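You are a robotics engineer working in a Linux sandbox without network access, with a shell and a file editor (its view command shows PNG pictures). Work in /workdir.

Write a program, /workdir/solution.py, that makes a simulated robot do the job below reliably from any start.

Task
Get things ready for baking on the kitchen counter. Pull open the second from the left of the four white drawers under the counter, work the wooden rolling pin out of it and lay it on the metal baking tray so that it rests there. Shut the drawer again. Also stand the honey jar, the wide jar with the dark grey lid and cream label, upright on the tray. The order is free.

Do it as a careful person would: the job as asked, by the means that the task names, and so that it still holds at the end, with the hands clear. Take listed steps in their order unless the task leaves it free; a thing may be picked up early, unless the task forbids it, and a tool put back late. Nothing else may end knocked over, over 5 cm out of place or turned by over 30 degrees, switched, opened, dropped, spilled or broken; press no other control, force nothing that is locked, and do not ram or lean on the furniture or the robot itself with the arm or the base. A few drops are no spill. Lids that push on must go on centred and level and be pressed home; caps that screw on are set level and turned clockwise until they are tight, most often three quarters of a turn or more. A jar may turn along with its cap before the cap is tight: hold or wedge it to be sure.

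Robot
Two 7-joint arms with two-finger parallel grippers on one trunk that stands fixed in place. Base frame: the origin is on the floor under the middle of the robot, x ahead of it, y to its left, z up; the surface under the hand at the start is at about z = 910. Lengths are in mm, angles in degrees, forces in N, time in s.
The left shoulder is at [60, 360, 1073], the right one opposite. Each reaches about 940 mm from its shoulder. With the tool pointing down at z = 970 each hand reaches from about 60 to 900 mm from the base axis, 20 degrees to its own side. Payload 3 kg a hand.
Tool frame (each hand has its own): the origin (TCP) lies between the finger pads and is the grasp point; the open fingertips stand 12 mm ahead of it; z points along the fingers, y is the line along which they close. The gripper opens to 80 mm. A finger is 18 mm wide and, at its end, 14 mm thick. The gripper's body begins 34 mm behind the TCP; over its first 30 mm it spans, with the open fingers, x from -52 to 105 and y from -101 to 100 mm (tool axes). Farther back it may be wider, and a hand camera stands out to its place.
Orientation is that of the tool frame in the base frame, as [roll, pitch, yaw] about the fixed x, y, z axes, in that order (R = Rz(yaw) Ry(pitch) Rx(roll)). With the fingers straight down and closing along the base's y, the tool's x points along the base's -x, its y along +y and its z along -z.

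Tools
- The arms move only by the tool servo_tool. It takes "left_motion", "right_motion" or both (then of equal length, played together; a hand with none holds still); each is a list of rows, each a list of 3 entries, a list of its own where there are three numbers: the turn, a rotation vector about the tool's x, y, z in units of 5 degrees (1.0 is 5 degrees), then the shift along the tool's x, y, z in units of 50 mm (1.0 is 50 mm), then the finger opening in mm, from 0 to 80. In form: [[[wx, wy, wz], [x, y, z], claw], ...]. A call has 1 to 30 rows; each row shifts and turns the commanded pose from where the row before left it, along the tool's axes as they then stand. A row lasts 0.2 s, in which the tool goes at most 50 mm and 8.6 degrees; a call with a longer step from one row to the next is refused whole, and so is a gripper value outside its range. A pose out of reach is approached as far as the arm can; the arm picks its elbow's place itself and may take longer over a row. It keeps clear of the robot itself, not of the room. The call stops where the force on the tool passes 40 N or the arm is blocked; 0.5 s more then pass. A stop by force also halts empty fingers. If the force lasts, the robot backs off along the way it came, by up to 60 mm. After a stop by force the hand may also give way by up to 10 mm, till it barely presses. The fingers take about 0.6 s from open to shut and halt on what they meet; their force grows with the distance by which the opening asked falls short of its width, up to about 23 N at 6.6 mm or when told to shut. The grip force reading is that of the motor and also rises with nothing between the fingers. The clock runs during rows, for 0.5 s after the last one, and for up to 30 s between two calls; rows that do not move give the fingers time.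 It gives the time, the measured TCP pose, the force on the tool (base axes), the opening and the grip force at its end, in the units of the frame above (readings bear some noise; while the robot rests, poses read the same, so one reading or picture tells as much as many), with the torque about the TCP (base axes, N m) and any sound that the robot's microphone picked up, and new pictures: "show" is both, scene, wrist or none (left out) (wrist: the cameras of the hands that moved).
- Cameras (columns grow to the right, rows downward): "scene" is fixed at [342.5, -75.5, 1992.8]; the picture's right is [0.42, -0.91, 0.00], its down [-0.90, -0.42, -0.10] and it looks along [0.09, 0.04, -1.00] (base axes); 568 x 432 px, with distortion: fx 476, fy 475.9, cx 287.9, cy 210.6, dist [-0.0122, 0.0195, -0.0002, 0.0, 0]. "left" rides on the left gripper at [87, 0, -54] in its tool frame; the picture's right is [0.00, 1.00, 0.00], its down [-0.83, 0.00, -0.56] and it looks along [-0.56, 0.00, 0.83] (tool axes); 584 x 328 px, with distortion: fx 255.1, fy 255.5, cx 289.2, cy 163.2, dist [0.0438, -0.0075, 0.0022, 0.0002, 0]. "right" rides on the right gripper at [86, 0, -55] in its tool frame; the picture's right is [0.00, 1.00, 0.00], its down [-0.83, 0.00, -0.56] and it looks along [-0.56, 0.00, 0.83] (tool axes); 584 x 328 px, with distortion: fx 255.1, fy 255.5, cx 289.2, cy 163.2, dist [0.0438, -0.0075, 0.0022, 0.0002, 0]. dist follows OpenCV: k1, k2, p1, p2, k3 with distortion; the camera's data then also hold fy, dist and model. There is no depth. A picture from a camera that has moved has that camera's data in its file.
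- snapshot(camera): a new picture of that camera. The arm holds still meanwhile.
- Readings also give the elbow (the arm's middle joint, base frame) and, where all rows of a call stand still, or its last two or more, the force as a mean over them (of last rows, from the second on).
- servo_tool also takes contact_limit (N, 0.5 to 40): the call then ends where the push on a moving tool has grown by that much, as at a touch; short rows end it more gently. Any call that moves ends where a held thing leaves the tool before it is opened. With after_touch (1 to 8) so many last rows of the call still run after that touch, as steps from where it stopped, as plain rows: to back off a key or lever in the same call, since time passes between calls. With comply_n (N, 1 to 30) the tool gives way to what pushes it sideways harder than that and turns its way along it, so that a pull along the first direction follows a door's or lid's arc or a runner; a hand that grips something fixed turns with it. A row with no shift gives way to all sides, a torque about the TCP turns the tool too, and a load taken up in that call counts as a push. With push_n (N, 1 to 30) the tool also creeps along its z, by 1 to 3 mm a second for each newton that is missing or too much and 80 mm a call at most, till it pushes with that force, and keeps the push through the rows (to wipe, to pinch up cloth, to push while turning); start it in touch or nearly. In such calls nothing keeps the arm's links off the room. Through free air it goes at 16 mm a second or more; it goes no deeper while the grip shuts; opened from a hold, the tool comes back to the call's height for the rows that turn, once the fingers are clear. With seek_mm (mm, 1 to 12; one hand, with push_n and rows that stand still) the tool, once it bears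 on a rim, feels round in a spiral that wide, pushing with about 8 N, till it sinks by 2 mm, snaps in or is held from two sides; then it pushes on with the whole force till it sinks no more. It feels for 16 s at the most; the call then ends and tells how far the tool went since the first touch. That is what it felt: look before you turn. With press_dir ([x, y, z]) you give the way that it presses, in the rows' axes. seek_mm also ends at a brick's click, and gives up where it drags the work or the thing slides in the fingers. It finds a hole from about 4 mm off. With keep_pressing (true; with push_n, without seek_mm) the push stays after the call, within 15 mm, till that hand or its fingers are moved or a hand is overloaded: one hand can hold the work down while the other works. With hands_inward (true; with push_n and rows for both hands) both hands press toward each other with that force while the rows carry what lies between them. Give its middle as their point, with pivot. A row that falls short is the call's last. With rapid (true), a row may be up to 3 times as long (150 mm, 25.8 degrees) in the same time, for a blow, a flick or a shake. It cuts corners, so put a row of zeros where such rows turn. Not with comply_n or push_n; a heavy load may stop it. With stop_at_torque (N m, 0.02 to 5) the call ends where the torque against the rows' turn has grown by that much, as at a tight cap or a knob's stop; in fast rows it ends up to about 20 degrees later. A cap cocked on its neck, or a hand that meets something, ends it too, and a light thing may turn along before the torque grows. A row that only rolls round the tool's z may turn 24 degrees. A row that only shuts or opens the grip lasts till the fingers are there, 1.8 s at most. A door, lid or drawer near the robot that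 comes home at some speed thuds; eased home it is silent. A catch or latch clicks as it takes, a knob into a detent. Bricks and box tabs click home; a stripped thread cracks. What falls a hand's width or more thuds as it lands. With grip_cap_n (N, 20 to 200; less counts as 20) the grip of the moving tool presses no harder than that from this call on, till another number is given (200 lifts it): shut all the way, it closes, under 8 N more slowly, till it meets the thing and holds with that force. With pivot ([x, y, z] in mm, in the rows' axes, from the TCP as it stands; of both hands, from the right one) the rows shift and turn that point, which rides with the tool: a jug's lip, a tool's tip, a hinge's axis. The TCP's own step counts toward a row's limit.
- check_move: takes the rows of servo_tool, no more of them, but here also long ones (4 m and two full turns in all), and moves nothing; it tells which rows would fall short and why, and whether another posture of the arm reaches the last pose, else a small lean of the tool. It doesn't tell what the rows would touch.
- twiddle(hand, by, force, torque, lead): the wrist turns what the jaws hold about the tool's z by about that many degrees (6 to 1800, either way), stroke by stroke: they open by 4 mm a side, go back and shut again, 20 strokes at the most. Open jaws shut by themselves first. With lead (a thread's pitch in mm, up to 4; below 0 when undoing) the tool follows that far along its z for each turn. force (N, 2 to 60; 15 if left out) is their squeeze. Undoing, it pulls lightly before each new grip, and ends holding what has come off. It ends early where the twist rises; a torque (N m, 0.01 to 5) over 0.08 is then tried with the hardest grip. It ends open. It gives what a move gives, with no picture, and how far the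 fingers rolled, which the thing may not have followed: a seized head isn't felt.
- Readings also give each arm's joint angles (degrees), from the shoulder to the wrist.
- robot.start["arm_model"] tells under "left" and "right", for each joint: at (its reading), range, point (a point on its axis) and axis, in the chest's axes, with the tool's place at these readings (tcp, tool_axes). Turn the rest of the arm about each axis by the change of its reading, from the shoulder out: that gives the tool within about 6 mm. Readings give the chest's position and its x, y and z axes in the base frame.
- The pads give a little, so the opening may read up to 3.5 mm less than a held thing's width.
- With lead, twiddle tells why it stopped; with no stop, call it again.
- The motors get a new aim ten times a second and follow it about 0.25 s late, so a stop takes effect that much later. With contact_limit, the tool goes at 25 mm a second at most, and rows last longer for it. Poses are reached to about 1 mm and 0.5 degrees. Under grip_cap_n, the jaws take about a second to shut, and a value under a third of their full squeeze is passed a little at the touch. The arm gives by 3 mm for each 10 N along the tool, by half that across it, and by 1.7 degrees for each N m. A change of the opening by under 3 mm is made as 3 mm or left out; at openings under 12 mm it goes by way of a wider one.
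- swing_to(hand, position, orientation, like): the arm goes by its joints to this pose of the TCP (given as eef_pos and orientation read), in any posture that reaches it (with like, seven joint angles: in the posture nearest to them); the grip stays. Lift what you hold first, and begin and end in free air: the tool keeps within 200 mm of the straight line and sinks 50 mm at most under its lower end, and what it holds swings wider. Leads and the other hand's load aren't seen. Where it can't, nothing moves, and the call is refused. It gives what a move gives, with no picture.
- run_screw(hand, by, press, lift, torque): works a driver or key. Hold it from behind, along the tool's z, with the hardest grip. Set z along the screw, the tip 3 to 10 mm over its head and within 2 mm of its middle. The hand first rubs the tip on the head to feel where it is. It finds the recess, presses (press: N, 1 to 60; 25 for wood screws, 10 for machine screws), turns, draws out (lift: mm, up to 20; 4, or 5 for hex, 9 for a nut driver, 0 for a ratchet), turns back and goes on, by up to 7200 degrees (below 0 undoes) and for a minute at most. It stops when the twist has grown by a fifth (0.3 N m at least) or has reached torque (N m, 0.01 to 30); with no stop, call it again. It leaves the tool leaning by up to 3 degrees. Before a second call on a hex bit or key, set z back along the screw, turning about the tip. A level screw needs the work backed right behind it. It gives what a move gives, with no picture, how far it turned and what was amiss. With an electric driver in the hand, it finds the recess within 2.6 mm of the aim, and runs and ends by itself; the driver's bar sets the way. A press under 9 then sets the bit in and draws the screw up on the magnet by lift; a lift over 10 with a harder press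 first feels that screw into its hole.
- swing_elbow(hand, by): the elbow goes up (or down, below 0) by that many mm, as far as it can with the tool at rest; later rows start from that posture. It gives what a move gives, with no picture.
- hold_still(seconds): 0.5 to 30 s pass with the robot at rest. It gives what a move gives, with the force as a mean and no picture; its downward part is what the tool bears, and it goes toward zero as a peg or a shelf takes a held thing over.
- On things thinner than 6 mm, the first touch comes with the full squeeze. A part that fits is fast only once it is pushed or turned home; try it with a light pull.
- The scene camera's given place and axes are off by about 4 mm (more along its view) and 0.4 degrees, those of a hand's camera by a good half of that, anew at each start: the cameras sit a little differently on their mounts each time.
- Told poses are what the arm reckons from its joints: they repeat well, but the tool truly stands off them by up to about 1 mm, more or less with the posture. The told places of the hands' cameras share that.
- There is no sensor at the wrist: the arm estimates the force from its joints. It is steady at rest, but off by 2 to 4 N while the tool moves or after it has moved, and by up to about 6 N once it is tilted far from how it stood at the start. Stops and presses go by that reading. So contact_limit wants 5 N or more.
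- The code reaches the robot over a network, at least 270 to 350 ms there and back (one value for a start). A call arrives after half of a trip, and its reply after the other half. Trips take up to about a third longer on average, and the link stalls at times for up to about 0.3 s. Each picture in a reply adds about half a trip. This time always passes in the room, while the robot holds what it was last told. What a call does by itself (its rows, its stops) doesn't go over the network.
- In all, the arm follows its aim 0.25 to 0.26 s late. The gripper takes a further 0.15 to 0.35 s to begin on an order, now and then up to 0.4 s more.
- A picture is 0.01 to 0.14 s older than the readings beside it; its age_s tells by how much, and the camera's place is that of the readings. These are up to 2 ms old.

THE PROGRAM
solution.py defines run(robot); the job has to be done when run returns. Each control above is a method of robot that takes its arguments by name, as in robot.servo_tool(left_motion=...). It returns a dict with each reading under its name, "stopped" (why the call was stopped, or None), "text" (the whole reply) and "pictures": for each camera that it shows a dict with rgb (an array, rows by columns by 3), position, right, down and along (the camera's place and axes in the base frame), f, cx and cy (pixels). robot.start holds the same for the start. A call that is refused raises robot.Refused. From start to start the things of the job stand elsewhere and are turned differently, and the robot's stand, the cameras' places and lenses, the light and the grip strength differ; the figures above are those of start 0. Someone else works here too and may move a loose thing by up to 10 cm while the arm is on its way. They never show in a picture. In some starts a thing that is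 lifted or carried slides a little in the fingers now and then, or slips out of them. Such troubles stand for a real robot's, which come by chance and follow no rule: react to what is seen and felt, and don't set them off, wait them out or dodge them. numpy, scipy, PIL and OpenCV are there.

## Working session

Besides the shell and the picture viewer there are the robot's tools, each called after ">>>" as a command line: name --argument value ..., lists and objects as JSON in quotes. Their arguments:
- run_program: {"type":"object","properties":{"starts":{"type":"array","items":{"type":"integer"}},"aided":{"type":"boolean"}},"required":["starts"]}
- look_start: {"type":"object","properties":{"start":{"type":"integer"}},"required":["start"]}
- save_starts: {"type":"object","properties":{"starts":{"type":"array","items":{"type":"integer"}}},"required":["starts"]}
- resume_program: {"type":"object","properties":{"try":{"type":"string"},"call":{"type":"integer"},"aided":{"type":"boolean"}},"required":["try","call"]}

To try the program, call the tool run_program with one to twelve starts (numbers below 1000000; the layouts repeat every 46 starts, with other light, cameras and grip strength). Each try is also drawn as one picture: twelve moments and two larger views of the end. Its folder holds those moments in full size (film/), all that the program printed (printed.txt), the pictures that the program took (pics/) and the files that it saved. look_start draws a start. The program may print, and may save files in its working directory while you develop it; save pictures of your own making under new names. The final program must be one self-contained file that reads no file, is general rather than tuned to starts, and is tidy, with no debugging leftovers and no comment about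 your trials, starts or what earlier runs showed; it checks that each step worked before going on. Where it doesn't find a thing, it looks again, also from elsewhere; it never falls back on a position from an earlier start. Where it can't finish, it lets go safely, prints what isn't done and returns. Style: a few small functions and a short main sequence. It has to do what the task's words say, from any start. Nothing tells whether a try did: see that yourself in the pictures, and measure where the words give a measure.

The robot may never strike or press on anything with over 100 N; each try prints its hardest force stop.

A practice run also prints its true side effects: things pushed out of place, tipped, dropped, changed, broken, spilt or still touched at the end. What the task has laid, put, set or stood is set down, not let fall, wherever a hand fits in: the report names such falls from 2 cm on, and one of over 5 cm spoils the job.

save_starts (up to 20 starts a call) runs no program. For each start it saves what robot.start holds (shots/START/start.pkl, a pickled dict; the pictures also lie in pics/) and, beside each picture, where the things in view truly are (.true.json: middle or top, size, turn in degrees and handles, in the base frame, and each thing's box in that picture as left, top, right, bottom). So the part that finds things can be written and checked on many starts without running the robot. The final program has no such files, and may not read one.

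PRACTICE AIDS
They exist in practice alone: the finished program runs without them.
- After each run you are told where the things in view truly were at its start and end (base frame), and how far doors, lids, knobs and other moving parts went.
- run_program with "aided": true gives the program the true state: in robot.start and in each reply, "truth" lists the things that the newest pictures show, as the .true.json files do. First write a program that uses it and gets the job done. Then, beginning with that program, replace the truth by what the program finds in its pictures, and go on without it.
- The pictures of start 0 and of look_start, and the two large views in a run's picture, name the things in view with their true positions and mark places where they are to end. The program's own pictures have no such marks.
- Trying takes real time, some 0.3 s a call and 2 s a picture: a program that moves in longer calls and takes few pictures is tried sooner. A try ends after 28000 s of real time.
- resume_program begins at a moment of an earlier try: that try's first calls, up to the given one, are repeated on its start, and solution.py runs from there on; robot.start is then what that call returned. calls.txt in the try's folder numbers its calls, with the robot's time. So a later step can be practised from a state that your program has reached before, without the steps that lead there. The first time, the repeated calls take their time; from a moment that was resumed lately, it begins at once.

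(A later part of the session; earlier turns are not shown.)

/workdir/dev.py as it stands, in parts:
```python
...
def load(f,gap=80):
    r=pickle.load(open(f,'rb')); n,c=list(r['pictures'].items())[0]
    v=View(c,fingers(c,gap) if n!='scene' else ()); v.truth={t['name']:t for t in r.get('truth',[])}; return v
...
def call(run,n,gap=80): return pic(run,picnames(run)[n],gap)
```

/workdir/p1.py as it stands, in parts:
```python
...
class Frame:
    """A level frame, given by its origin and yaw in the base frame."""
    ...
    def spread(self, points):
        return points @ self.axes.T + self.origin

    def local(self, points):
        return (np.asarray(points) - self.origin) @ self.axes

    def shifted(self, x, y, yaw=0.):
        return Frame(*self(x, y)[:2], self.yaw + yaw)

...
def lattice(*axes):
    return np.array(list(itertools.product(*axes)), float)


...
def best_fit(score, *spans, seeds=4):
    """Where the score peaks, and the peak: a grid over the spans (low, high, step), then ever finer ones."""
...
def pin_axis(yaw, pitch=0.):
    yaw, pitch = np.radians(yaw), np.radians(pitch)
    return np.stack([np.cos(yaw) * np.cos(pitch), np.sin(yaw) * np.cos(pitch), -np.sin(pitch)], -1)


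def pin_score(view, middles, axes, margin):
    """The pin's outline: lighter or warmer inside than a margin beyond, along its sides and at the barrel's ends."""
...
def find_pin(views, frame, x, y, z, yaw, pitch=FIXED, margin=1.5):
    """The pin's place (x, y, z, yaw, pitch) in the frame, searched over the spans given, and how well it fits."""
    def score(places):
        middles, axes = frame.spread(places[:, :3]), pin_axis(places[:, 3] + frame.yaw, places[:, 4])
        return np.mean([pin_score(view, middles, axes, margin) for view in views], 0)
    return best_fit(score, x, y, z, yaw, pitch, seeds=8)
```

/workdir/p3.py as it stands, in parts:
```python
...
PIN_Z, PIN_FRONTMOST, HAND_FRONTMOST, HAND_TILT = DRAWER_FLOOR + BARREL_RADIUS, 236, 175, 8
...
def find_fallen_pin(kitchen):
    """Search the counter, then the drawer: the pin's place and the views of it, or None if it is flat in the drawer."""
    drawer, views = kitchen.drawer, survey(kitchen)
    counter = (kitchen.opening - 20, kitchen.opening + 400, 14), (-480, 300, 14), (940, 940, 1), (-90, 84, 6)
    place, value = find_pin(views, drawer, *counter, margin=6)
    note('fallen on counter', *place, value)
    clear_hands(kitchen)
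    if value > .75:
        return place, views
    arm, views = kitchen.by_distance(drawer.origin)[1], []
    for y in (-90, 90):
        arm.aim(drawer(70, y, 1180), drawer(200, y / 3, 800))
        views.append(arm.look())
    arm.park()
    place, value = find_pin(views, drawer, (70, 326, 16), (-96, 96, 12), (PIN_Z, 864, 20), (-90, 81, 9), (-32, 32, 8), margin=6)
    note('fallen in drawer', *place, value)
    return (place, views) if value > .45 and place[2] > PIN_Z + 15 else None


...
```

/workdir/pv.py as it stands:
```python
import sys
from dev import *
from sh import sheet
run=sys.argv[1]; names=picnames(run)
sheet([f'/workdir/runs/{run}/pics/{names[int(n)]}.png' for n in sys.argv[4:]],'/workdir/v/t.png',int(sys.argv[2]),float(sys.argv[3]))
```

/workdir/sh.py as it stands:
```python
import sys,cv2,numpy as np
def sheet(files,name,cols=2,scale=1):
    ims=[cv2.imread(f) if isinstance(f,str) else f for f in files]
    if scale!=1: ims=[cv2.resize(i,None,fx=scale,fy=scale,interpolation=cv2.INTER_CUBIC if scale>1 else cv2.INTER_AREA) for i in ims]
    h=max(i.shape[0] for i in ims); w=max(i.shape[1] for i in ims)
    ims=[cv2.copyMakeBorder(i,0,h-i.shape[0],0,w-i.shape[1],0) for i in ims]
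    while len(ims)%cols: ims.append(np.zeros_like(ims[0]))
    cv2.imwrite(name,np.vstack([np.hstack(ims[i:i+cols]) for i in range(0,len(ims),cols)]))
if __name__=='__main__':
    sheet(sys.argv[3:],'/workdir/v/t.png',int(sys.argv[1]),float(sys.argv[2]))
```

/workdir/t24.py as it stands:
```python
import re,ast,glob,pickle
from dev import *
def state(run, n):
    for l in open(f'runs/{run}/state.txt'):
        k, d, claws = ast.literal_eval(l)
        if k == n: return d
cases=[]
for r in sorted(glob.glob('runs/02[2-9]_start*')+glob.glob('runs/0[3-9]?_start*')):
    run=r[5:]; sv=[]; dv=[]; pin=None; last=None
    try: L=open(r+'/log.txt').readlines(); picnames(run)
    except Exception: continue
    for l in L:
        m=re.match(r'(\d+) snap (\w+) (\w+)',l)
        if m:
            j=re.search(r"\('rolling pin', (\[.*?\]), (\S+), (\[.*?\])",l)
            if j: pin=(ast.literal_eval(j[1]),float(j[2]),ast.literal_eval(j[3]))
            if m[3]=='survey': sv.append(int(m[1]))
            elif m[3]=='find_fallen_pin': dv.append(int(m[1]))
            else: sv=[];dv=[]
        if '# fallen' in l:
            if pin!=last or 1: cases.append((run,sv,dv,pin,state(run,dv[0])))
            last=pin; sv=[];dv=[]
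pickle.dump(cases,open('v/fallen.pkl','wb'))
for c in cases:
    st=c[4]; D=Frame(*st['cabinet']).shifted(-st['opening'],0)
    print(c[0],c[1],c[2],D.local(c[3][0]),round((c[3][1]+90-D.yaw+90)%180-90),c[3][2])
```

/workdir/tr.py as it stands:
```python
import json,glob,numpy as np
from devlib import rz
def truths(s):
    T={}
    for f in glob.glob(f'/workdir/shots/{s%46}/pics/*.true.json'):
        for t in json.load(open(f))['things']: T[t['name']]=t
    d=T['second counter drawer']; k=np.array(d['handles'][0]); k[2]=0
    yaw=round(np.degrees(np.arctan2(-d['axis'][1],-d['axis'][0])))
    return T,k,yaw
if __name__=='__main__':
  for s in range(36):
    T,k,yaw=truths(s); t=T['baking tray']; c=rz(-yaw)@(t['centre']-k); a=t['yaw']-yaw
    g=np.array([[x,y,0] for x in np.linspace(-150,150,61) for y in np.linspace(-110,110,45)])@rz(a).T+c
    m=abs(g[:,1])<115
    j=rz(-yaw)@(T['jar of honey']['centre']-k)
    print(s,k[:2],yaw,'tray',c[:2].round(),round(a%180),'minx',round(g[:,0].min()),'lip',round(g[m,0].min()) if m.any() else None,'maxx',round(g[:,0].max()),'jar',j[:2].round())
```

```bash
cd /workdir; python lg.py 025_start30 92 115 | grep snap | cut -c1-120; python t24.py | grep 025_start | head -20; python pv.py 025_start30 2 1.4 $(python lg.py 025_start30 92 115 | grep "snap . find_fallen\|snap . pick_up" | cut -d' ' -f1)
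```

```text
95 snap L survey (drawer [365 212 731] 356) (pin [317 213 784] -106 [682 886]) (tray [693 107 922] 167 0) (jar [769 33 9
97 snap L survey
99 snap L survey
102 snap R find_fallen_pin
104 snap R find_fallen_pin
112 snap R pick_up_pin
114 snap R pick_up_pinTraceback (most recent call last):
  File "/workdir/t24.py", line 21, in <module>
    if pin!=last or 1: cases.append((run,sv,dv,pin,state(run,dv[0])))
                                                             ~~^^^
IndexError: list index out of range
```

View /workdir/v/t.png

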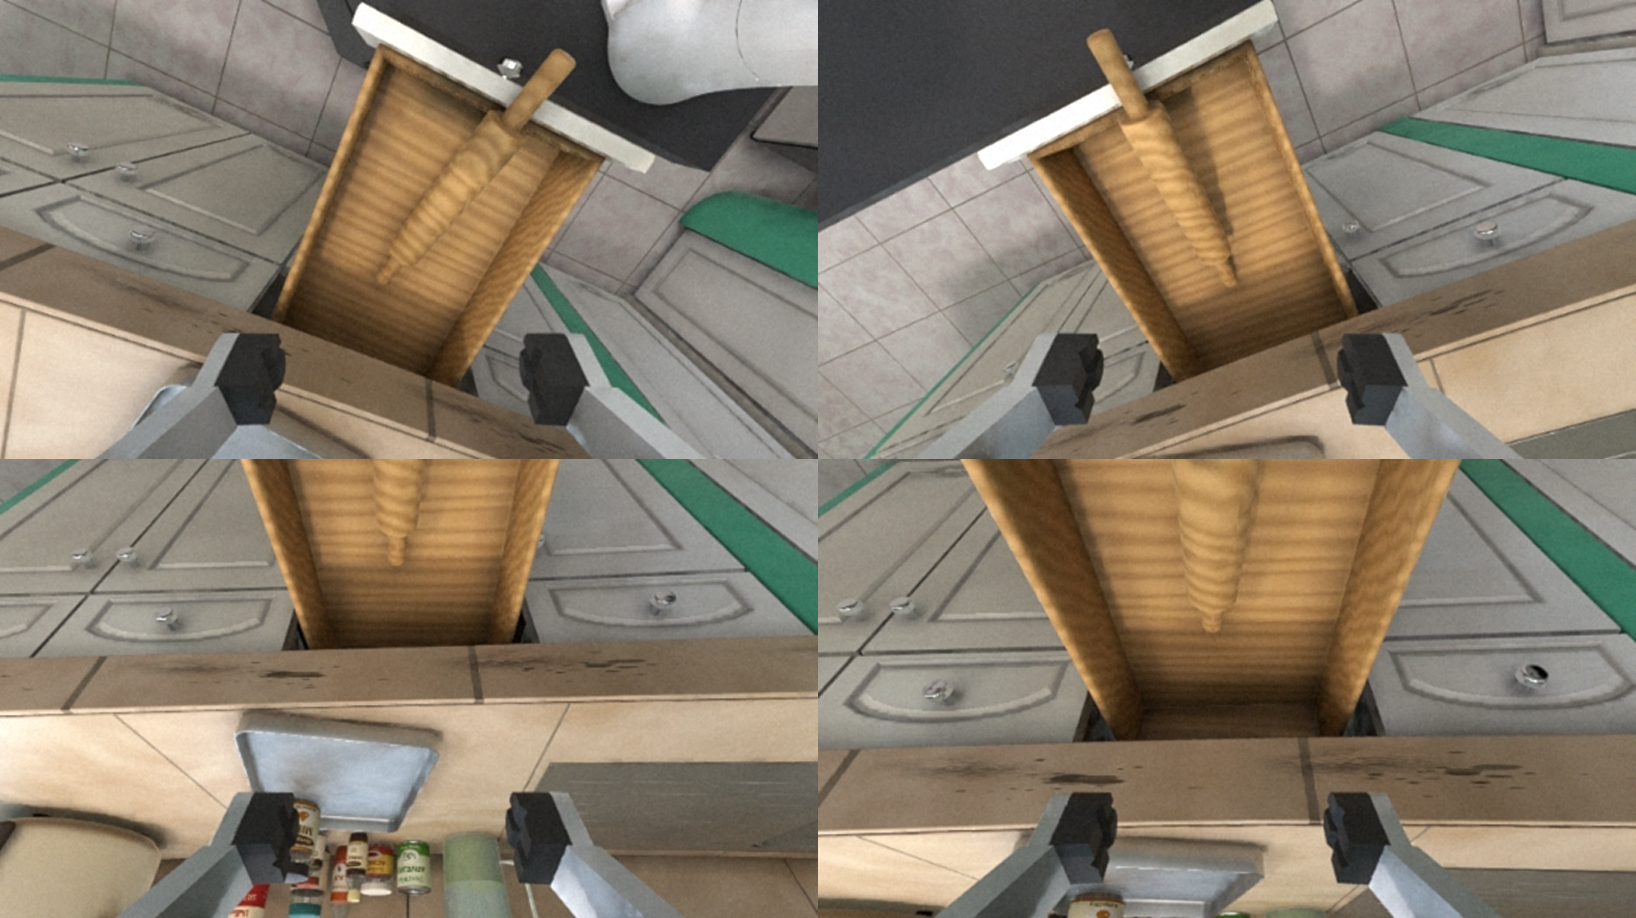

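```bash
cd /workdir; sed -i "s/if '# fallen' in l:/if '# fallen' in l and 'on counter' not in l:/" t24.py; python t24.py | grep 025_start | awk '!s[$1]++ || /start30/' | cut -c1-100
cat > t27.py <<'EOF'
import pickle,sys,time,ast
from dev import *
import dev
from multiprocessing import Pool
def lift(p): return np.maximum(180*abs(np.sin(np.radians(p)))-13,0)
def find2(views, frame, *spans, margin=6):
    def score(places):
        middles, axes = frame.spread(places[:, :3]), pin_axis(places[:, 3] + frame.yaw, places[:, 4])
        return np.mean([pin_score(view, middles, axes, margin) for view in views], 0)
    return best_fit(score,*spans,seeds=8)
def one(c):
    cv2.setNumThreads(1)
    run,sv,dv,pin,st=c; D=Frame(*st['cabinet']).shifted(-st['opening'],0); o=st['opening']
    T=D.local(pin[0]); V=[call(run,k,70) for k in dv]
    s=f'{run} {dv[0]} T {T}'
    p,v=dev.find_pin(V,D,(T[0]-4,T[0]+4,4),(T[1]-4,T[1]+4,4),(T[2]-4,T[2]+4,4),(-90,85,5),(-30,30,5),margin=6)
    s+=f' true {v:.2f} {p}'
    for spans in (((70, 326, 16), (-96, 96, 12), (724, 824, 20), (-90, 81, 9), (-32, 32, 8)),):
        t=time.time(); p,v=dev.find_pin(V,D,*spans,margin=6); s+=f' | {np.linalg.norm(p[:3]-T):.0f} {v:.2f} {p} {time.time()-t:.0f}s'
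    return s
if __name__=='__main__':
    cases=pickle.load(open('v/fallen.pkl','rb'))
    cases=[c for c in cases if c[0]=='025_start30']
    with Pool(2) as P:
        for s in P.imap(one,cases): print(s,flush=True)
EOF
OMP_NUM_THREADS=1 python t27.py
```

```text
025_start1 [85, 87, 89] [92, 94] [237.3  -1.9 724. ] 0 [696.0, 752.0]
025_start10 [80, 82, 84] [87, 89] [199.6  -0.  774. ] 66 [685.0, 863.0]
025_start12 [117, 119, 121] [124, 126] [237.8  30.2 724. ] -25 [692.0, 756.0]
025_start13 [101, 103, 105] [108, 110] [194.   15.4 774. ] -12 [683.0, 866.0]
025_start18 [112, 114, 116] [119, 121] [171.   -4.7 758. ] 79 [682.0, 833.0]
025_start2 [80, 82, 84] [87, 89] [170.7  -0.  780. ] 38 [681.0, 879.0]
025_start24 [92, 94, 96] [99, 101] [301.7 -12.2 804. ] 79 [778.0, 830.0]
025_start25 [91, 93, 95] [98, 100] [167.7  -3.3 781. ] 39 [681.0, 881.0]
025_start3 [82, 84, 86] [89, 91] [206.9  -0.7 724. ] 38 [692.0, 756.0]
025_start30 [95, 97, 99] [102, 104] [154.5   2.3 784. ] -16 [682.0, 886.0]
025_start30 [120, 122, 124] [127, 129] [154.5   2.3 784. ] -16 [682.0, 886.0]
025_start30 [147, 149, 151] [154, 156] [154.5   2.3 784. ] -16 [682.0, 886.0]
025_start30 [172, 174, 176] [182, 184] [154.5   2.3 784. ] -16 [682.0, 886.0]
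025_start30 [200, 202, 204] [207, 209] [154.5   2.3 784. ] -16 [682.0, 886.0]
025_start5 [114, 116, 118] [121, 123] [232.  -1. 724.] -1 [693.0, 755.0]
025_start9 [74, 76, 78] [81, 83] [259.7 -33.8 812. ] 84 [777.0, 846.0]
025_start30 102 T [154.5   2.3 784. ] true 0.65 [150.5   0.3 783.5  -5.6  23.8] | 71 0.46 [ 87.9   0.  809.   -1.1  29. ] 10s
025_start30 127 T [154.5   2.3 784. ] true 0.64 [151.    0.3 784.5  -5.6  24.4] | 81 0.44 [ 78.    1.4 811.6  -1.1  32. ] 10s
025_start30 154 T [154.5   2.3 784. ] true 0.64 [151.5   0.2 783.   -5.6  24.4] | 72 0.46 [ 87.9   0.  811.4  -1.1  28. ] 9s
025_start30 182 T [154.5   2.3 784. ] true 0.65 [151.   -0.3 783.   -5.6  23.8] | 71 0.48 [114.   12.  841.6  -7.9  36. ] 8s
025_start30 207 T [154.5   2.3 784. ] true 0.65 [150.5   0.3 782.5  -5.6  23.1] | 71 0.45 [ 87.9   0.  809.   -1.1  29. ] 9s
```

```bash
cd /workdir; cat > t28.py <<'EOF'
import pickle,sys,time,ast
from dev import *
import dev
from multiprocessing import Pool
def one(c):
    cv2.setNumThreads(1)
    run,sv,dv,pin,st=c; D=Frame(*st['cabinet']).shifted(-st['opening'],0); o=st['opening']
    T=D.local(pin[0]); V=[call(run,k,70) for k in dv]
    p,v=dev.find_pin(V,D,(T[0]-4,T[0]+4,4),(T[1]-4,T[1]+4,4),(T[2]-4,T[2]+4,4),(-90,85,5),(-30,30,5),margin=6)
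    s=f'{run} {dv[0]} true {v:.2f} {p}'
    for margin,spans in ((6,((70, 326, 16), (-96, 96, 12), (724, 844, 20), (-90, 81, 9), (-32, 32, 8))),(10,((70, 326, 16), (-96, 96, 12), (724, 844, 20), (-90, 81, 9), (-32, 32, 8))),
       (6,((70, 326, 16), (-96, 96, 12), (724, 824, 20), (-90, 84, 6), (-24, 24, 8))),(9,((70, 326, 16), (-96, 96, 12), (724, 824, 20), (-90, 84, 6), (-24, 24, 8)))):
        grid = lattice(*[np.arange(low, high + step / 2, step) for low, high, step in spans])
        def score(places):
            middles, axes = D.spread(places[:, :3]), pin_axis(places[:, 3] + D.yaw, places[:, 4])
            return np.mean([pin_score(view, middles, axes, margin) for view in V], 0)
        values = np.concatenate([score(part) for part in np.array_split(grid, len(grid) // 1500 + 1)])
        order=np.argsort(-values); g=grid[order]
        ok=(abs(g[:,:3]-p[:3])<[20,14,24]).all(1)&(abs(pin_axis(g[:,3],g[:,4])@pin_axis(p[3],p[4]))>np.cos(np.radians(11)))
        s+=f' | {ok.argmax()}'
    return s
if __name__=='__main__':
    cases=pickle.load(open('v/fallen.pkl','rb')); seen={}
    cases=[c for c in cases if 740<c[3][0][2]<900 and (seen.setdefault((c[0],str(c[3])),[]).append(1) or len(seen[c[0],str(c[3])])<=(2 if c[0]=='025_start30' else 1))]
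    with Pool(2) as P:
        for s in P.imap(one,cases): print(s,flush=True)
EOF
OMP_NUM_THREADS=1 python t28.py
```

```text
022_start14 303 true 0.61 [182.8  -4.6 778.    0.7  21.9] | 0 | 8 | 0 | 1
022_start18 120 true 0.63 [178.    2.3 774.5   0.   21.9] | 0 | 18 | 0 | 4
022_start24 90 true 0.55 [173.8  -0.8 782.5   1.2  22.5] | 3 | 93 | 1 | 33
022_start30 80 true 0.62 [181.5  -0.8 779.   -1.2  22.5] | 0 | 0 | 0 | 0
025_start10 87 true 0.64 [196.6  -3.5 771.5   0.6  20. ] | 0 | 0 | 0 | 0
025_start13 108 true 0.77 [190.4  16.9 769.  -20.   20. ] | 0 | 0 | 0 | 0
025_start18 119 true 0.77 [167.   -3.3 759.5  43.8  15.7] | 0 | 0 | 0 | 0
025_start2 87 true 0.58 [166.8  -1.5 786.    0.   23.1] | 0 | 0 | 0 | 0
025_start24 99 true 1.06 [308.7 -13.8 802.5  80.7  -1.9] | 0 | 0 | 0 | 0
025_start25 98 true 0.68 [162.2  -5.8 783.    2.5  22.5] | 0 | 1 | 0 | 0
025_start30 102 true 0.65 [150.5   0.3 783.5  -5.6  23.8] | 22 | 47 | 0 | 0
025_start30 127 true 0.64 [151.    0.3 784.5  -5.6  24.4] | 25 | 41 | 0 | 0
025_start9 81 true 1.02 [265.7 -34.8 807.5  83.8   3.1] | 0 | 0 | 1 | 1
```

```bash
cd /workdir; python - <<'EOF'
def sub(s, old, new):
    assert s.count(old) == 1, (s.count(old), old)
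    return s.replace(old, new)
s=open('p3.py').read()
s=sub(s,"    for y in (-90, 90):\n","    for y in (-90, 0, 90):\n")
s=sub(s,"(PIN_Z, 864, 20), (-90, 81, 9), (-32, 32, 8), margin=6)","(PIN_Z, 824, 20), (-90, 84, 6), (-24, 24, 8), margin=6)")
s=sub(s,"if value > .45 and place[2] > PIN_Z + 15","if value > .42 and place[2] > PIN_Z + 15")
open('p3.py','w').write(s)
EOF
cat p1.py p2.py p3.py shim.py > solution.py; python -c "import ast;ast.parse(open('/workdir/solution.py').read())"
```

```text
(no output)
```

>>> run_program --starts '[46,50,52,53,57,60,61,62,63,65,66,67]' --aided true

```text
start 46: the program ran to its end; ended at 263 s after 116 calls; force stops 0; side effects: none; picture: runs/026_start46/film.png
truly, at the start (base frame, mm): second counter drawer middle [671.0, 163.0, 731.0], slid to 0.0 (shut 0.0, open 370.0); baking tray middle [623.0, 52.0, 922.0], turned -44.0 degrees; jar of honey middle [864.0, -160.0, 962.0], turned 19.0 degrees; cumin jar middle [880.0, -30.0, 955.0], turned -75.0 degrees; bottle of vanilla essence middle [900.0, 50.0, 965.0], turned -75.0 degrees; rice cooker lever middle [683.0, -462.0, 974.0], slid to -0.0 (shut 0.0, open 16.0); bottle of soy sauce middle [960.0, -160.0, 1027.0], turned -75.0 degrees; jar of instant coffee middle [960.0, -50.0, 972.0], turned -75.0 degrees; third counter drawer middle [671.0, -152.0, 731.0], slid to 0.0 (shut 0.0, open 370.0); rice cooker lid middle [840.0, -440.0, 1135.0], turned -90.0 degrees
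truly, at the end (base frame, mm): second counter drawer middle [671.0, 163.0, 731.0], slid to 0.0 (shut 0.0, open 370.0); rolling pin middle [588.0, 26.0, 946.0], turned 46.0 degrees; baking tray middle [623.0, 52.0, 922.0], turned -45.0 degrees; jar of honey middle [731.0, 28.0, 966.0], turned 63.0 degrees
truly, parts that move: second counter drawer slides from 0 (shut) to 370 (open) mm: 0 at the start, 0 to 324.9 on the way, 0 at the end; rice cooker lever slides from 0 (shut) to 16 (open) mm: -0 at the start, -0 to -0 on the way, -0 at the end; third counter drawer slides from 0 (shut) to 370 (open) mm: 0 at the start, 0 to 0 on the way, 0 at the end; first counter drawer slides from 0 (shut) to 370 (open) mm: 0 at the start, 0 to 0 on the way, 0 at the end; second counter door turns from 0 (shut) to 100 (open) degrees: 0 at the start, 0 to 0 on the way, 0 at the end
Done.

start 50: the program ran to its end; ended at 303 s after 128 calls; force stops 0; side effects: none; picture: runs/026_start50/film.png
truly, at the start (base frame, mm): second counter drawer middle [721.0, 113.0, 731.0], slid to 0.0 (shut 0.0, open 370.0); baking tray middle [652.0, -116.0, 922.0], turned -58.0 degrees; jar of honey middle [892.0, -237.0, 962.0], turned 87.0 degrees; rice cooker lever middle [733.0, -512.0, 974.0], slid to -0.0 (shut 0.0, open 16.0); rice cooker lid middle [890.0, -490.0, 1135.0], turned -90.0 degrees
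truly, at the end (base frame, mm): second counter drawer middle [721.0, 113.0, 731.0], slid to 0.3 (shut 0.0, open 370.0); rolling pin middle [611.0, -131.0, 946.0], turned -149.0 degrees; baking tray middle [652.0, -116.0, 922.0], turned -59.0 degrees; jar of honey middle [747.0, -168.0, 966.0], turned 153.0 degrees
truly, parts that move: second counter drawer slides from 0 (shut) to 370 (open) mm: 0 at the start, 0 to 360.2 on the way, 0.3 at the end; rice cooker lever slides from 0 (shut) to 16 (open) mm: -0 at the start, -0 to -0 on the way, -0 at the end; third counter drawer slides from 0 (shut) to 370 (open) mm: 0 at the start, 0 to 0 on the way, 0 at the end; fourth counter drawer slides from 0 (shut) to 370 (open) mm: 0 at the start, 0 to 0 on the way, 0 at the end; first counter drawer slides from 0 (shut) to 370 (open) mm: 0 at the start, 0 to 0 on the way, 0 at the end; second counter door turns from 0 (shut) to 100 (open) degrees: 0 at the start, 0 to 0 on the way, 0 at the end
stand_jar: the jar was moved
Done.

start 52: the program ran to its end; ended at 296 s after 125 calls; force stops 0; side effects: none; picture: runs/026_start52/film.png
truly, at the start (base frame, mm): second counter drawer middle [771.0, 162.0, 731.0], slid to 0.0 (shut 0.0, open 370.0); baking tray middle [740.0, 80.0, 922.0], turned 118.0 degrees; jar of honey middle [933.0, -201.0, 962.0], turned 151.0 degrees; cumin jar middle [980.0, -30.0, 955.0], turned -75.0 degrees; rice cooker lever middle [783.0, -462.0, 974.0], slid to -0.0 (shut 0.0, open 16.0); rice cooker lid middle [940.0, -440.0, 1135.0], turned -90.0 degrees; bottle of soy sauce middle [1060.0, -160.0, 1027.0], turned -75.0 degrees; bottle of vanilla essence middle [1000.0, 50.0, 965.0], turned -75.0 degrees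; rice cooker pot middle [940.0, -440.0, 1033.0], turned -90.0 degrees; third counter drawer middle [771.0, -153.0, 731.0], slid to 0.0 (shut 0.0, open 370.0); rice cooker middle [934.0, -441.0, 1005.0], turned -82.0 degrees
truly, at the end (base frame, mm): second counter drawer middle [771.0, 162.0, 731.0], slid to 0.0 (shut 0.0, open 370.0); rolling pin middle [704.0, 57.0, 946.0], turned -151.0 degrees; baking tray middle [740.0, 80.0, 922.0], turned 118.0 degrees; jar of honey middle [832.0, 21.0, 966.0], turned -149.0 degrees
truly, parts that move: second counter drawer slides from 0 (shut) to 370 (open) mm: 0 at the start, 0 to 360 on the way, 0 at the end; rice cooker lever slides from 0 (shut) to 16 (open) mm: -0 at the start, -0 to -0 on the way, -0 at the end; third counter drawer slides from 0 (shut) to 370 (open) mm: 0 at the start, 0 to 0 on the way, 0 at the end; fourth counter drawer slides from 0 (shut) to 370 (open) mm: 0 at the start, 0 to 0 on the way, 0 at the end; first counter drawer slides from 0 (shut) to 370 (open) mm: 0 at the start, 0 to 0 on the way, 0 at the end; second counter door turns from 0 (shut) to 100 (open) degrees: 0 at the start, 0 to 0 on the way, 0 at the end
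Done.

start 53: the program ran to its end; ended at 270 s after 116 calls; force stops 0; side effects: none; picture: runs/026_start53/film.png
truly, at the start (base frame, mm): second counter drawer middle [660.0, -430.0, 731.0], slid to 0.0 (shut 0.0, open 370.0); baking tray middle [588.0, -491.0, 922.0], turned -138.0 degrees; jar of honey middle [530.0, -802.0, 962.0], turned 152.0 degrees; rice cooker lever middle [227.0, -880.0, 974.0], slid to -0.0 (shut 0.0, open 16.0); cumin jar middle [672.0, -714.0, 955.0], turned -120.0 degrees; rice cooker lid middle [354.0, -976.0, 1135.0], turned -135.0 degrees
truly, at the end (base frame, mm): second counter drawer middle [660.0, -430.0, 731.0], slid to 0.0 (shut 0.0, open 370.0); rolling pin middle [564.0, -460.0, 946.0], turned 132.0 degrees; baking tray middle [588.0, -491.0, 922.0], turned -138.0 degrees; jar of honey middle [558.0, -596.0, 966.0], turned -154.0 degrees
truly, parts that move: second counter drawer slides from 0 (shut) to 370 (open) mm: 0 at the start, 0 to 356.2 on the way, 0 at the end; rice cooker lever slides from 0 (shut) to 16 (open) mm: -0 at the start, -0 to -0 on the way, -0 at the end; left sliding window slides from 0 (shut) to 800 (open) mm: 0 at the start, 0 to 0 on the way, 0 at the end; third counter drawer slides from 0 (shut) to 370 (open) mm: 0 at the start, 0 to 0 on the way, 0 at the end; fourth counter drawer slides from 0 (shut) to 370 (open) mm: 0 at the start, 0 to 0 on the way, 0 at the end; first counter drawer slides from 0 (shut) to 370 (open) mm: 0 at the start, 0 to 0 on the way, 0 at the end; second counter door turns from 0 (shut) to 100 (open) degrees: 0 at the start, 0 to 0 on the way, 0 at the end
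Done.

start 57: the program ran to its end; ended at 266 s after 112 calls; force stops 0; side effects: none; picture: runs/026_start57/film.png
truly, at the start (base frame, mm): second counter drawer middle [771.0, 162.0, 731.0], slid to 0.0 (shut 0.0, open 370.0); baking tray middle [757.0, 74.0, 922.0], turned -172.0 degrees; jar of honey middle [941.0, -203.0, 962.0], turned 127.0 degrees; rice cooker lever middle [783.0, -462.0, 974.0], slid to -0.0 (shut 0.0, open 16.0)
truly, at the end (base frame, mm): second counter drawer middle [771.0, 162.0, 731.0], slid to -0.0 (shut 0.0, open 370.0); rolling pin middle [743.0, 114.0, 946.0], turned 98.0 degrees; baking tray middle [757.0, 74.0, 922.0], turned -172.0 degrees; jar of honey middle [851.0, 30.0, 966.0], turned -167.0 degrees
truly, parts that move: second counter drawer slides from 0 (shut) to 370 (open) mm: 0 at the start, 0 to 354.6 on the way, -0 at the end; rice cooker lever slides from 0 (shut) to 16 (open) mm: -0 at the start, -0 to -0 on the way, -0 at the end; third counter drawer slides from 0 (shut) to 370 (open) mm: 0 at the start, 0 to 0 on the way, 0 at the end; fourth counter drawer slides from 0 (shut) to 370 (open) mm: 0 at the start, 0 to 0 on the way, 0 at the end; first counter drawer slides from 0 (shut) to 370 (open) mm: 0 at the start, 0 to 0 on the way, 0 at the end; second counter door turns from 0 (shut) to 100 (open) degrees: 0 at the start, 0 to 0 on the way, 0 at the end
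Done.

start 60: the program ran to its end; ended at 283 s after 121 calls; force stops 0; side effects: none; picture: runs/026_start60/film.png
truly, at the start (base frame, mm): second counter drawer middle [771.0, 162.0, 731.0], slid to 0.0 (shut 0.0, open 370.0); baking tray middle [703.0, 16.0, 922.0], turned -127.0 degrees; jar of honey middle [947.0, -124.0, 962.0], turned 147.0 degrees; rice cooker lever middle [783.0, -462.0, 974.0], slid to -0.0 (shut 0.0, open 16.0)
truly, at the end (base frame, mm): second counter drawer middle [771.0, 162.0, 731.0], slid to 0.1 (shut 0.0, open 370.0); rolling pin middle [665.0, 37.0, 946.0], turned 143.0 degrees; baking tray middle [703.0, 16.0, 922.0], turned -127.0 degrees; jar of honey middle [805.0, 57.0, 966.0], turned 161.0 degrees
truly, parts that move: second counter drawer slides from 0 (shut) to 370 (open) mm: 0 at the start, 0 to 355 on the way, 0.1 at the end; rice cooker lever slides from 0 (shut) to 16 (open) mm: -0 at the start, -0 to -0 on the way, -0 at the end; third counter drawer slides from 0 (shut) to 370 (open) mm: 0 at the start, 0 to 0 on the way, 0 at the end; first counter drawer slides from 0 (shut) to 370 (open) mm: 0 at the start, 0 to 0 on the way, 0 at the end; second counter door turns from 0 (shut) to 100 (open) degrees: 0 at the start, 0 to 0 on the way, 0 at the end
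Done.

start 61: the program ran to its end; ended at 263 s after 120 calls; force stops 0; side effects: none; picture: runs/026_start61/film.png
truly, at the start (base frame, mm): second counter drawer middle [771.0, 13.0, 731.0], slid to 0.0 (shut 0.0, open 370.0); baking tray middle [727.0, -157.0, 922.0], turned -140.0 degrees; jar of honey middle [980.0, -260.0, 962.0], turned -75.0 degrees; rice cooker lever middle [783.0, -612.0, 974.0], slid to -0.0 (shut 0.0, open 16.0)
truly, at the end (base frame, mm): second counter drawer middle [771.0, 13.0, 731.0], slid to -0.0 (shut 0.0, open 370.0); rolling pin middle [693.0, -129.0, 946.0], turned 130.0 degrees; baking tray middle [727.0, -157.0, 922.0], turned -141.0 degrees; jar of honey middle [836.0, -139.0, 966.0], turned -65.0 degrees
truly, parts that move: second counter drawer slides from 0 (shut) to 370 (open) mm: 0 at the start, 0 to 355.1 on the way, -0 at the end; rice cooker lever slides from 0 (shut) to 16 (open) mm: -0 at the start, -0 to -0 on the way, -0 at the end; third counter drawer slides from 0 (shut) to 370 (open) mm: 0 at the start, 0 to 0 on the way, 0 at the end; first counter drawer slides from 0 (shut) to 370 (open) mm: 0 at the start, 0 to 0 on the way, 0 at the end; second counter door turns from 0 (shut) to 100 (open) degrees: 0 at the start, 0 to 0 on the way, 0 at the end
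Done.

start 62: the program ran to its end; ended at 435 s after 185 calls; force stops 0; side effects: none; picture: runs/026_start62/film.png
truly, at the start (base frame, mm): second counter drawer middle [721.0, 162.0, 731.0], slid to 0.0 (shut 0.0, open 370.0); baking tray middle [682.0, -10.0, 922.0], turned -14.0 degrees; jar of honey middle [908.0, -173.0, 962.0], turned -3.0 degrees; rice cooker lever middle [733.0, -462.0, 974.0], slid to -0.0 (shut 0.0, open 16.0); rice cooker lid middle [890.0, -440.0, 1135.0], turned -90.0 degrees
truly, at the end (base frame, mm): second counter drawer middle [721.0, 162.0, 731.0], slid to -0.0 (shut 0.0, open 370.0); rolling pin middle [688.0, 30.0, 946.0], turned 76.0 degrees; baking tray middle [682.0, -10.0, 922.0], turned -14.0 degrees; jar of honey middle [756.0, -87.0, 966.0], turned 47.0 degrees
truly, parts that move: second counter drawer slides from 0 (shut) to 370 (open) mm: 0 at the start, 0 to 354.4 on the way, -0 at the end; rice cooker lever slides from 0 (shut) to 16 (open) mm: -0 at the start, -0 to -0 on the way, -0 at the end; first counter drawer slides from 0 (shut) to 370 (open) mm: 0 at the start, 0 to 0 on the way, 0 at the end; third counter drawer slides from 0 (shut) to 370 (open) mm: 0 at the start, 0 to 0 on the way, 0 at the end; second counter door turns from 0 (shut) to 100 (open) degrees: 0 at the start, 0 to 0 on the way, 0 at the end
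lay_pin: the pin did not come out of the drawer
lay_pin: the pin did not come out of the drawer
Done.

start 63: the program ran to its end; ended at 1200 s after 597 calls; force stops 0; side effects: none; picture: runs/026_start63/film.png
truly, at the start (base frame, mm): second counter drawer middle [660.0, -430.0, 731.0], slid to 0.0 (shut 0.0, open 370.0); baking tray middle [509.0, -505.0, 922.0], turned 57.0 degrees; jar of honey middle [586.0, -763.0, 962.0], turned 42.0 degrees
truly, at the end (base frame, mm): second counter drawer middle [416.0, -186.0, 731.0], slid to 344.7 (shut 0.0, open 370.0); rolling pin middle [532.0, -160.0, 724.0], turned -135.0 degrees; baking tray middle [509.0, -505.0, 922.0], turned 57.0 degrees; jar of honey middle [503.0, -610.0, 966.0], turned 50.0 degrees
truly, parts that move: second counter drawer slides from 0 (shut) to 370 (open) mm: 0 at the start, 0 to 352.1 on the way, 344.7 at the end; rice cooker lever slides from 0 (shut) to 16 (open) mm: -0 at the start, -0 to -0 on the way, -0 at the end; third counter drawer slides from 0 (shut) to 370 (open) mm: 0 at the start, 0 to 0 on the way, 0 at the end; first counter drawer slides from 0 (shut) to 370 (open) mm: 0 at the start, 0 to 0 on the way, 0 at the end; second counter door turns from 0 (shut) to 100 (open) degrees: 0 at the start, 0 to 0 on the way, 0 at the end
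lay_pin: the pin could not be worked into reach
lay_pin: the pin could not be worked into reach
lay_pin: the pin could not be worked into reach
lay_pin: the pin could not be worked into reach
lay_pin: the pin could not be worked into reach
lay_pin: the pin could not be worked into reach
check_result: the rolling pin does not lie on the tray, the drawer is not shut
check_result: the rolling pin does not lie on the tray, the drawer is not shut
Not done: see above.

start 65: the program ran to its end; ended at 279 s after 116 calls; force stops 0; side effects: none; picture: runs/026_start65/film.png
truly, at the start (base frame, mm): second counter drawer middle [721.0, 162.0, 731.0], slid to 0.0 (shut 0.0, open 370.0); baking tray middle [638.0, -66.0, 922.0], turned -81.0 degrees; jar of honey middle [879.0, -182.0, 962.0], turned 17.0 degrees
truly, at the end (base frame, mm): second counter drawer middle [721.0, 162.0, 731.0], slid to -0.0 (shut 0.0, open 370.0); rolling pin middle [594.0, -67.0, 946.0], turned 10.0 degrees; baking tray middle [638.0, -66.0, 922.0], turned -81.0 degrees; jar of honey middle [708.0, -148.0, 966.0], turned 59.0 degrees
truly, parts that move: second counter drawer slides from 0 (shut) to 370 (open) mm: 0 at the start, 0 to 357.9 on the way, -0 at the end; rice cooker lever slides from 0 (shut) to 16 (open) mm: -0 at the start, -0 to -0 on the way, -0 at the end; third counter drawer slides from 0 (shut) to 370 (open) mm: 0 at the start, 0 to 0 on the way, 0 at the end; fourth counter drawer slides from 0 (shut) to 370 (open) mm: 0 at the start, 0 to 0 on the way, 0 at the end; first counter drawer slides from 0 (shut) to 370 (open) mm: 0 at the start, 0 to 0 on the way, 0 at the end; second counter door turns from 0 (shut) to 100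 (open) degrees: 0 at the start, 0 to 0 on the way, 0 at the end
Done.

start 66: the program ran to its end; ended at 247 s after 106 calls; force stops 0; side effects: none; picture: runs/026_start66/film.png
truly, at the start (base frame, mm): second counter drawer middle [721.0, 162.0, 731.0], slid to 0.0 (shut 0.0, open 370.0); baking tray middle [732.0, 22.0, 922.0], turned -89.0 degrees; jar of honey middle [895.0, -202.0, 962.0], turned 22.0 degrees; rice cooker lever middle [733.0, -462.0, 974.0], slid to -0.0 (shut 0.0, open 16.0); rice cooker lid middle [890.0, -440.0, 1135.0], turned -90.0 degrees
truly, at the end (base frame, mm): second counter drawer middle [721.0, 162.0, 731.0], slid to 0.2 (shut 0.0, open 370.0); rolling pin middle [686.0, 32.0, 946.0], turned 1.0 degrees; baking tray middle [732.0, 22.0, 922.0], turned -89.0 degrees; jar of honey middle [786.0, -68.0, 966.0], turned 82.0 degrees
truly, parts that move: second counter drawer slides from 0 (shut) to 370 (open) mm: 0 at the start, 0 to 355.4 on the way, 0.2 at the end; rice cooker lever slides from 0 (shut) to 16 (open) mm: -0 at the start, -0 to -0 on the way, -0 at the end; third counter drawer slides from 0 (shut) to 370 (open) mm: 0 at the start, 0 to 0 on the way, 0 at the end; first counter drawer slides from 0 (shut) to 370 (open) mm: 0 at the start, 0 to 0 on the way, 0 at the end; second counter door turns from 0 (shut) to 100 (open) degrees: 0 at the start, 0 to 0 on the way, 0 at the end
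Done.

start 67: the program ran to its end; ended at 290 s after 122 calls; force stops 0; side effects: none; picture: runs/026_start67/film.png
truly, at the start (base frame, mm): second counter drawer middle [771.0, 113.0, 731.0], slid to 0.0 (shut 0.0, open 370.0); baking tray middle [740.0, -91.0, 922.0], turned 5.0 degrees; jar of honey middle [968.0, -196.0, 962.0], turned -170.0 degrees; rice cooker lever middle [783.0, -512.0, 974.0], slid to -0.0 (shut 0.0, open 16.0); rice cooker lid middle [940.0, -490.0, 1135.0], turned -90.0 degrees; rice cooker pot middle [940.0, -490.0, 1033.0], turned -90.0 degrees; rice cooker middle [934.0, -491.0, 1005.0], turned -82.0 degrees
truly, at the end (base frame, mm): second counter drawer middle [771.0, 113.0, 731.0], slid to -0.0 (shut 0.0, open 370.0); rolling pin middle [731.0, -45.0, 946.0], turned 95.0 degrees; baking tray middle [740.0, -91.0, 922.0], turned 5.0 degrees; jar of honey middle [832.0, -135.0, 966.0], turned -163.0 degrees
truly, parts that move: second counter drawer slides from 0 (shut) to 370 (open) mm: 0 at the start, 0 to 354.9 on the way, -0 at the end; rice cooker lever slides from 0 (shut) to 16 (open) mm: -0 at the start, -0 to -0 on the way, -0 at the end; third counter drawer slides from 0 (shut) to 370 (open) mm: 0 at the start, 0 to 0 on the way, 0 at the end; first counter drawer slides from 0 (shut) to 370 (open) mm: 0 at the start, 0 to 0 on the way, 0 at the end; second counter door turns from 0 (shut) to 100 (open) degrees: 0 at the start, 0 to 0 on the way, 0 at the end
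stand_jar: the right arm was stopped short
Done.
```

```bash
cd /workdir; python lg.py 026_start63 40 105 | grep -v "swing\|withdraw\|check" | cut -c1-170; grep "^(70," runs/026_start63/state.txt
```

```text
40 L slide_by_knob 87 [517 -291 760] [133 47 96] F [2 -1 -1] gap 56
41 L [g slide_by_knob] 88 [519 -290 761] [132 47 96] F [3 2 0] gap 26
42 L slide_by_knob 93 [421 -193 762] [142 36 111] F [6 1 7] gap 26
43 L [g slide_by_knob] 95 [421 -193 762] [142 36 111] F [2 0 1] gap 56
44 L slide_by_knob 96 [400 -206 796] [150 31 117] F [2 2 -2] gap 56
45 L slide_by_knob 98 [418 -190 1140] [-180 0 135] F [0 0 0] gap 56
  # edge L 0.0
48 L slide_by_edge 108 [470 -241 849] [180 0 135] F [0 0 0] gap 0
49 L slide_by_edge 111 [469 -242 814] [180 0 135] F [-1 1 0] gap 0
50 L slide_by_edge 116 [301 -74 813] [-180 0 135] F [0 -3 -1] gap 0
51 L slide_by_edge 118 [315 -87 931] [180 0 135] F [-1 -2 -1] gap 0
52 snap L slide_by_edge (drawer [411 -181 731] 352) (pin [521 -157 724] -138 [698 750]) (tray [509 -505 922] 57 0) (jar [503 -610 966] 50 0)
  # opening 353.25 0.92
58 L aim 130 [521 8 1330] [-180 20 88] F [-1 0 -1] gap 0
  # pin plan R 0.0
60 R see_pin_in_drawer 133 [385 -160 1001] [-180 -10 135] F [1 -2 3] gap 66
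61 snap R see_pin_in_drawer
62 R see_pin_in_drawer 136 [389 -158 890] [180 0 135] F [-1 0 2] gap 66
63 snap R see_pin_in_drawer
  # pin 261.2 99.0 724.0 -3.0 0.0 1.05
64 R rake_pin 140 [504 -169 762] [150 7 128] F [-1 -1 1] gap 26
65 R rake_pin 142 [509 -165 753] [150 7 128] F [-1 0 1] gap 26 stopped in row 6 (R hand): touch
66 R rake_pin 146 [480 -193 753] [150 7 128] F [-1 1 0] gap 26
67 R rake_pin 148 [461 -202 788] [150 7 128] F [0 0 -1] gap 26
68 R see_pin_in_drawer 150 [386 -160 1000] [180 -10 134] F [0 0 1] gap 66
69 snap R see_pin_in_drawer (pin [522 -157 724] -138 [697 750])
70 R see_pin_in_drawer 152 [386 -159 890] [-180 0 135] F [1 0 0] gap 66
71 snap R see_pin_in_drawer
  # pin 261.2 99.72 724.0 -3.0 0.0 1.04
72 R rake_pin 156 [506 -168 763] [150 7 128] F [-1 0 0] gap 26
73 R rake_pin 158 [509 -165 753] [150 7 128] F [1 0 0] gap 26 stopped in row 6 (R hand): touch
74 R rake_pin 162 [481 -193 753] [150 7 128] F [1 0 2] gap 26
75 R rake_pin 164 [461 -202 788] [150 7 128] F [0 0 -1] gap 26
76 R see_pin_in_drawer 166 [387 -158 1000] [180 -10 135] F [1 0 1] gap 66
77 snap R see_pin_in_drawer
78 R see_pin_in_drawer 168 [387 -159 891] [-180 0 135] F [1 0 2] gap 66
79 snap R see_pin_in_drawer
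  # pin 261.2 99.78 724.0 -2.64 0.0 1.04
80 R rake_pin 171 [507 -169 763] [150 7 128] F [-1 -1 0] gap 26
81 R rake_pin 174 [510 -165 752] [150 7 128] F [-1 0 0] gap 26 stopped in row 7 (R hand): touch
82 R rake_pin 177 [482 -192 752] [150 7 128] F [2 1 0] gap 26
83 R rake_pin 179 [463 -202 786] [150 7 128] F [2 -1 0] gap 26
84 R see_pin_in_drawer 181 [386 -160 1000] [-180 -10 135] F [-1 -1 1] gap 66
85 snap R see_pin_in_drawer (pin [523 -156 724] -136 [697 750])
86 R see_pin_in_drawer 183 [387 -159 890] [180 0 135] F [-1 -1 1] gap 66
87 snap R see_pin_in_drawer
  # pin 263.8 101.22 724.0 -1.5 0.0 1.04
88 R rake_pin 187 [508 -170 762] [150 7 130] F [0 -1 1] gap 26
89 R rake_pin 189 [513 -166 754] [150 7 130] F [0 0 1] gap 26 stopped in row 6 (R hand): touch
90 R rake_pin 192 [484 -194 754] [150 7 130] F [0 1 0] gap 26
91 R rake_pin 194 [466 -204 788] [150 7 130] F [2 0 -1] gap 26
92 R see_pin_in_drawer 196 [386 -161 1000] [180 -10 135] F [1 0 1] gap 66
93 snap R see_pin_in_drawer (pin [525 -156 724] -136 [697 750])
94 R see_pin_in_drawer 198 [386 -158 890] [-180 0 135] F [0 0 2] gap 66
95 snap R see_pin_in_drawer
  # pin 264.9 102.72 724.0 -1.5 0.0 1.02
96 R rake_pin 202 [510 -169 763] [150 7 129] F [0 -2 1] gap 26
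97 R rake_pin 204 [514 -166 754] [150 7 129] F [0 -1 0] gap 26 stopped in row 5 (R hand): touch
98 R rake_pin 208 [485 -195 754] [150 7 129] F [0 -1 0] gap 26
99 R rake_pin 210 [467 -204 788] [150 7 129] F [-1 0 2] gap 26
100 R see_pin_in_drawer 212 [387 -159 1000] [-180 -10 135] F [1 -1 1] gap 66
101 snap R see_pin_in_drawer
102 R see_pin_in_drawer 214 [387 -159 891] [180 0 134] F [0 0 3] gap 66
103 snap R see_pin_in_drawer
  # pin 262.6 102.72 724.0 -1.14 0.0 1.01
104 R rake_pin 217 [509 -167 763] [150 7 130] F [-2 0 2] gap 26
105 R rake_pin 220 [513 -164 753] [150 7 130] F [-3 -2 1] gap 26 stopped in row 6 (R hand): touch
(70, {'cabinet': [518.0178381158116, -291.08987373974526, -45.13], 'tray': [510.15382795424506, -504.8306315898713, 56.18], 'jar': [505.3189524031576, -610.3536418086719], 'pin': None, 'cooker': [358.6489417753354, -958.3519335627345], 'opening': 356.25315395514684, 'pin_taken': False, 'failures': 0}, [66.0, 0.0])
```

```bash
cd /workdir; python lg.py 026_start62 | grep -B4 -A1 "did not come" | cut -c1-170; grep "# fallen\|# near\|# pin " runs/026_start62/log.txt; python lg.py 026_start67 | grep -B2 "^stand_jar" | cut -c1-170
```

```text
71 R take_pin 159 [399 156 726] [-177 8 -179] F [1 -1 3] gap 66
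72 R [g take_pin] 161 [399 156 726] [-177 8 -179] F [1 -1 2] gap 45
73 R take_pin 162 [399 162 727] [-180 8 -180] F [1 -2 -3] gap 45
74 R draw_pin_out 165 [399 162 780] [180 6 180] F [-1 0 0] gap 35 stopped in row 11 (R hand): the held thing L the tool
lay_pin: the pin did not come out of the drawer
75 R [g clear_hands] 167 [399 162 780] [180 6 180] F [-1 0 1] gap 53
--
110 R take_pin 248 [397 165 726] [179 8 178] F [-1 0 1] gap 66
111 R [g take_pin] 251 [397 165 726] [179 8 178] F [0 0 1] gap 45
112 R take_pin 252 [398 162 727] [180 8 -180] F [-2 -1 -3] gap 45
113 R draw_pin_out 256 [399 162 791] [180 5 -180] F [-1 0 -1] gap 17 stopped in row 13 (R hand): the held thing L the tool
lay_pin: the pin did not come out of the drawer
114 R [g clear_hands] 257 [399 162 791] [180 5 -180] F [-2 0 -2] gap 35
  # pin plan right 0.0
  # pin 280.0 -10.5 724.0 -19.86 0.0 0.85
  # pin 236.2 -7.5 724.0 0.0 0.0 0.83
  # fallen on counter 730.0 -334.68 940.0 78.72 0.0 0.56
  # fallen in drawer 118.0 -84.0 711.6 -5.22 0.0 0.51
  # pin plan right 0.0
  # pin 231.2 -27.78 724.0 -0.36 0.0 0.84
  # pin 233.7 3.0 724.0 -2.25 0.0 0.85
  # fallen on counter 731.68 -334.68 940.0 79.5 0.0 0.56
  # fallen in drawer 239.92 -21.0 711.6 1.5 -1.92 0.88
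  # pin plan right 0.0
  # pin 233.8 -20.22 724.0 1.86 0.0 0.84
  # pin on tray 6.3 -40.5 942.0 1.5 0.0 0.86
  # pin on tray 3.8 -42.0 942.0 0.0 0.0 1.08
20 R [g pick_jar] 42 [970 -196 1004] [-180 -58 10] F [0 -2 4] gap 68
21 R pick_jar 44 [969 -195 1044] [-180 -58 10] F [0 -2 1] gap 18 stopped in row 5 (R hand): the held thing L the tool
stand_jar: the R arm was stopped short
```

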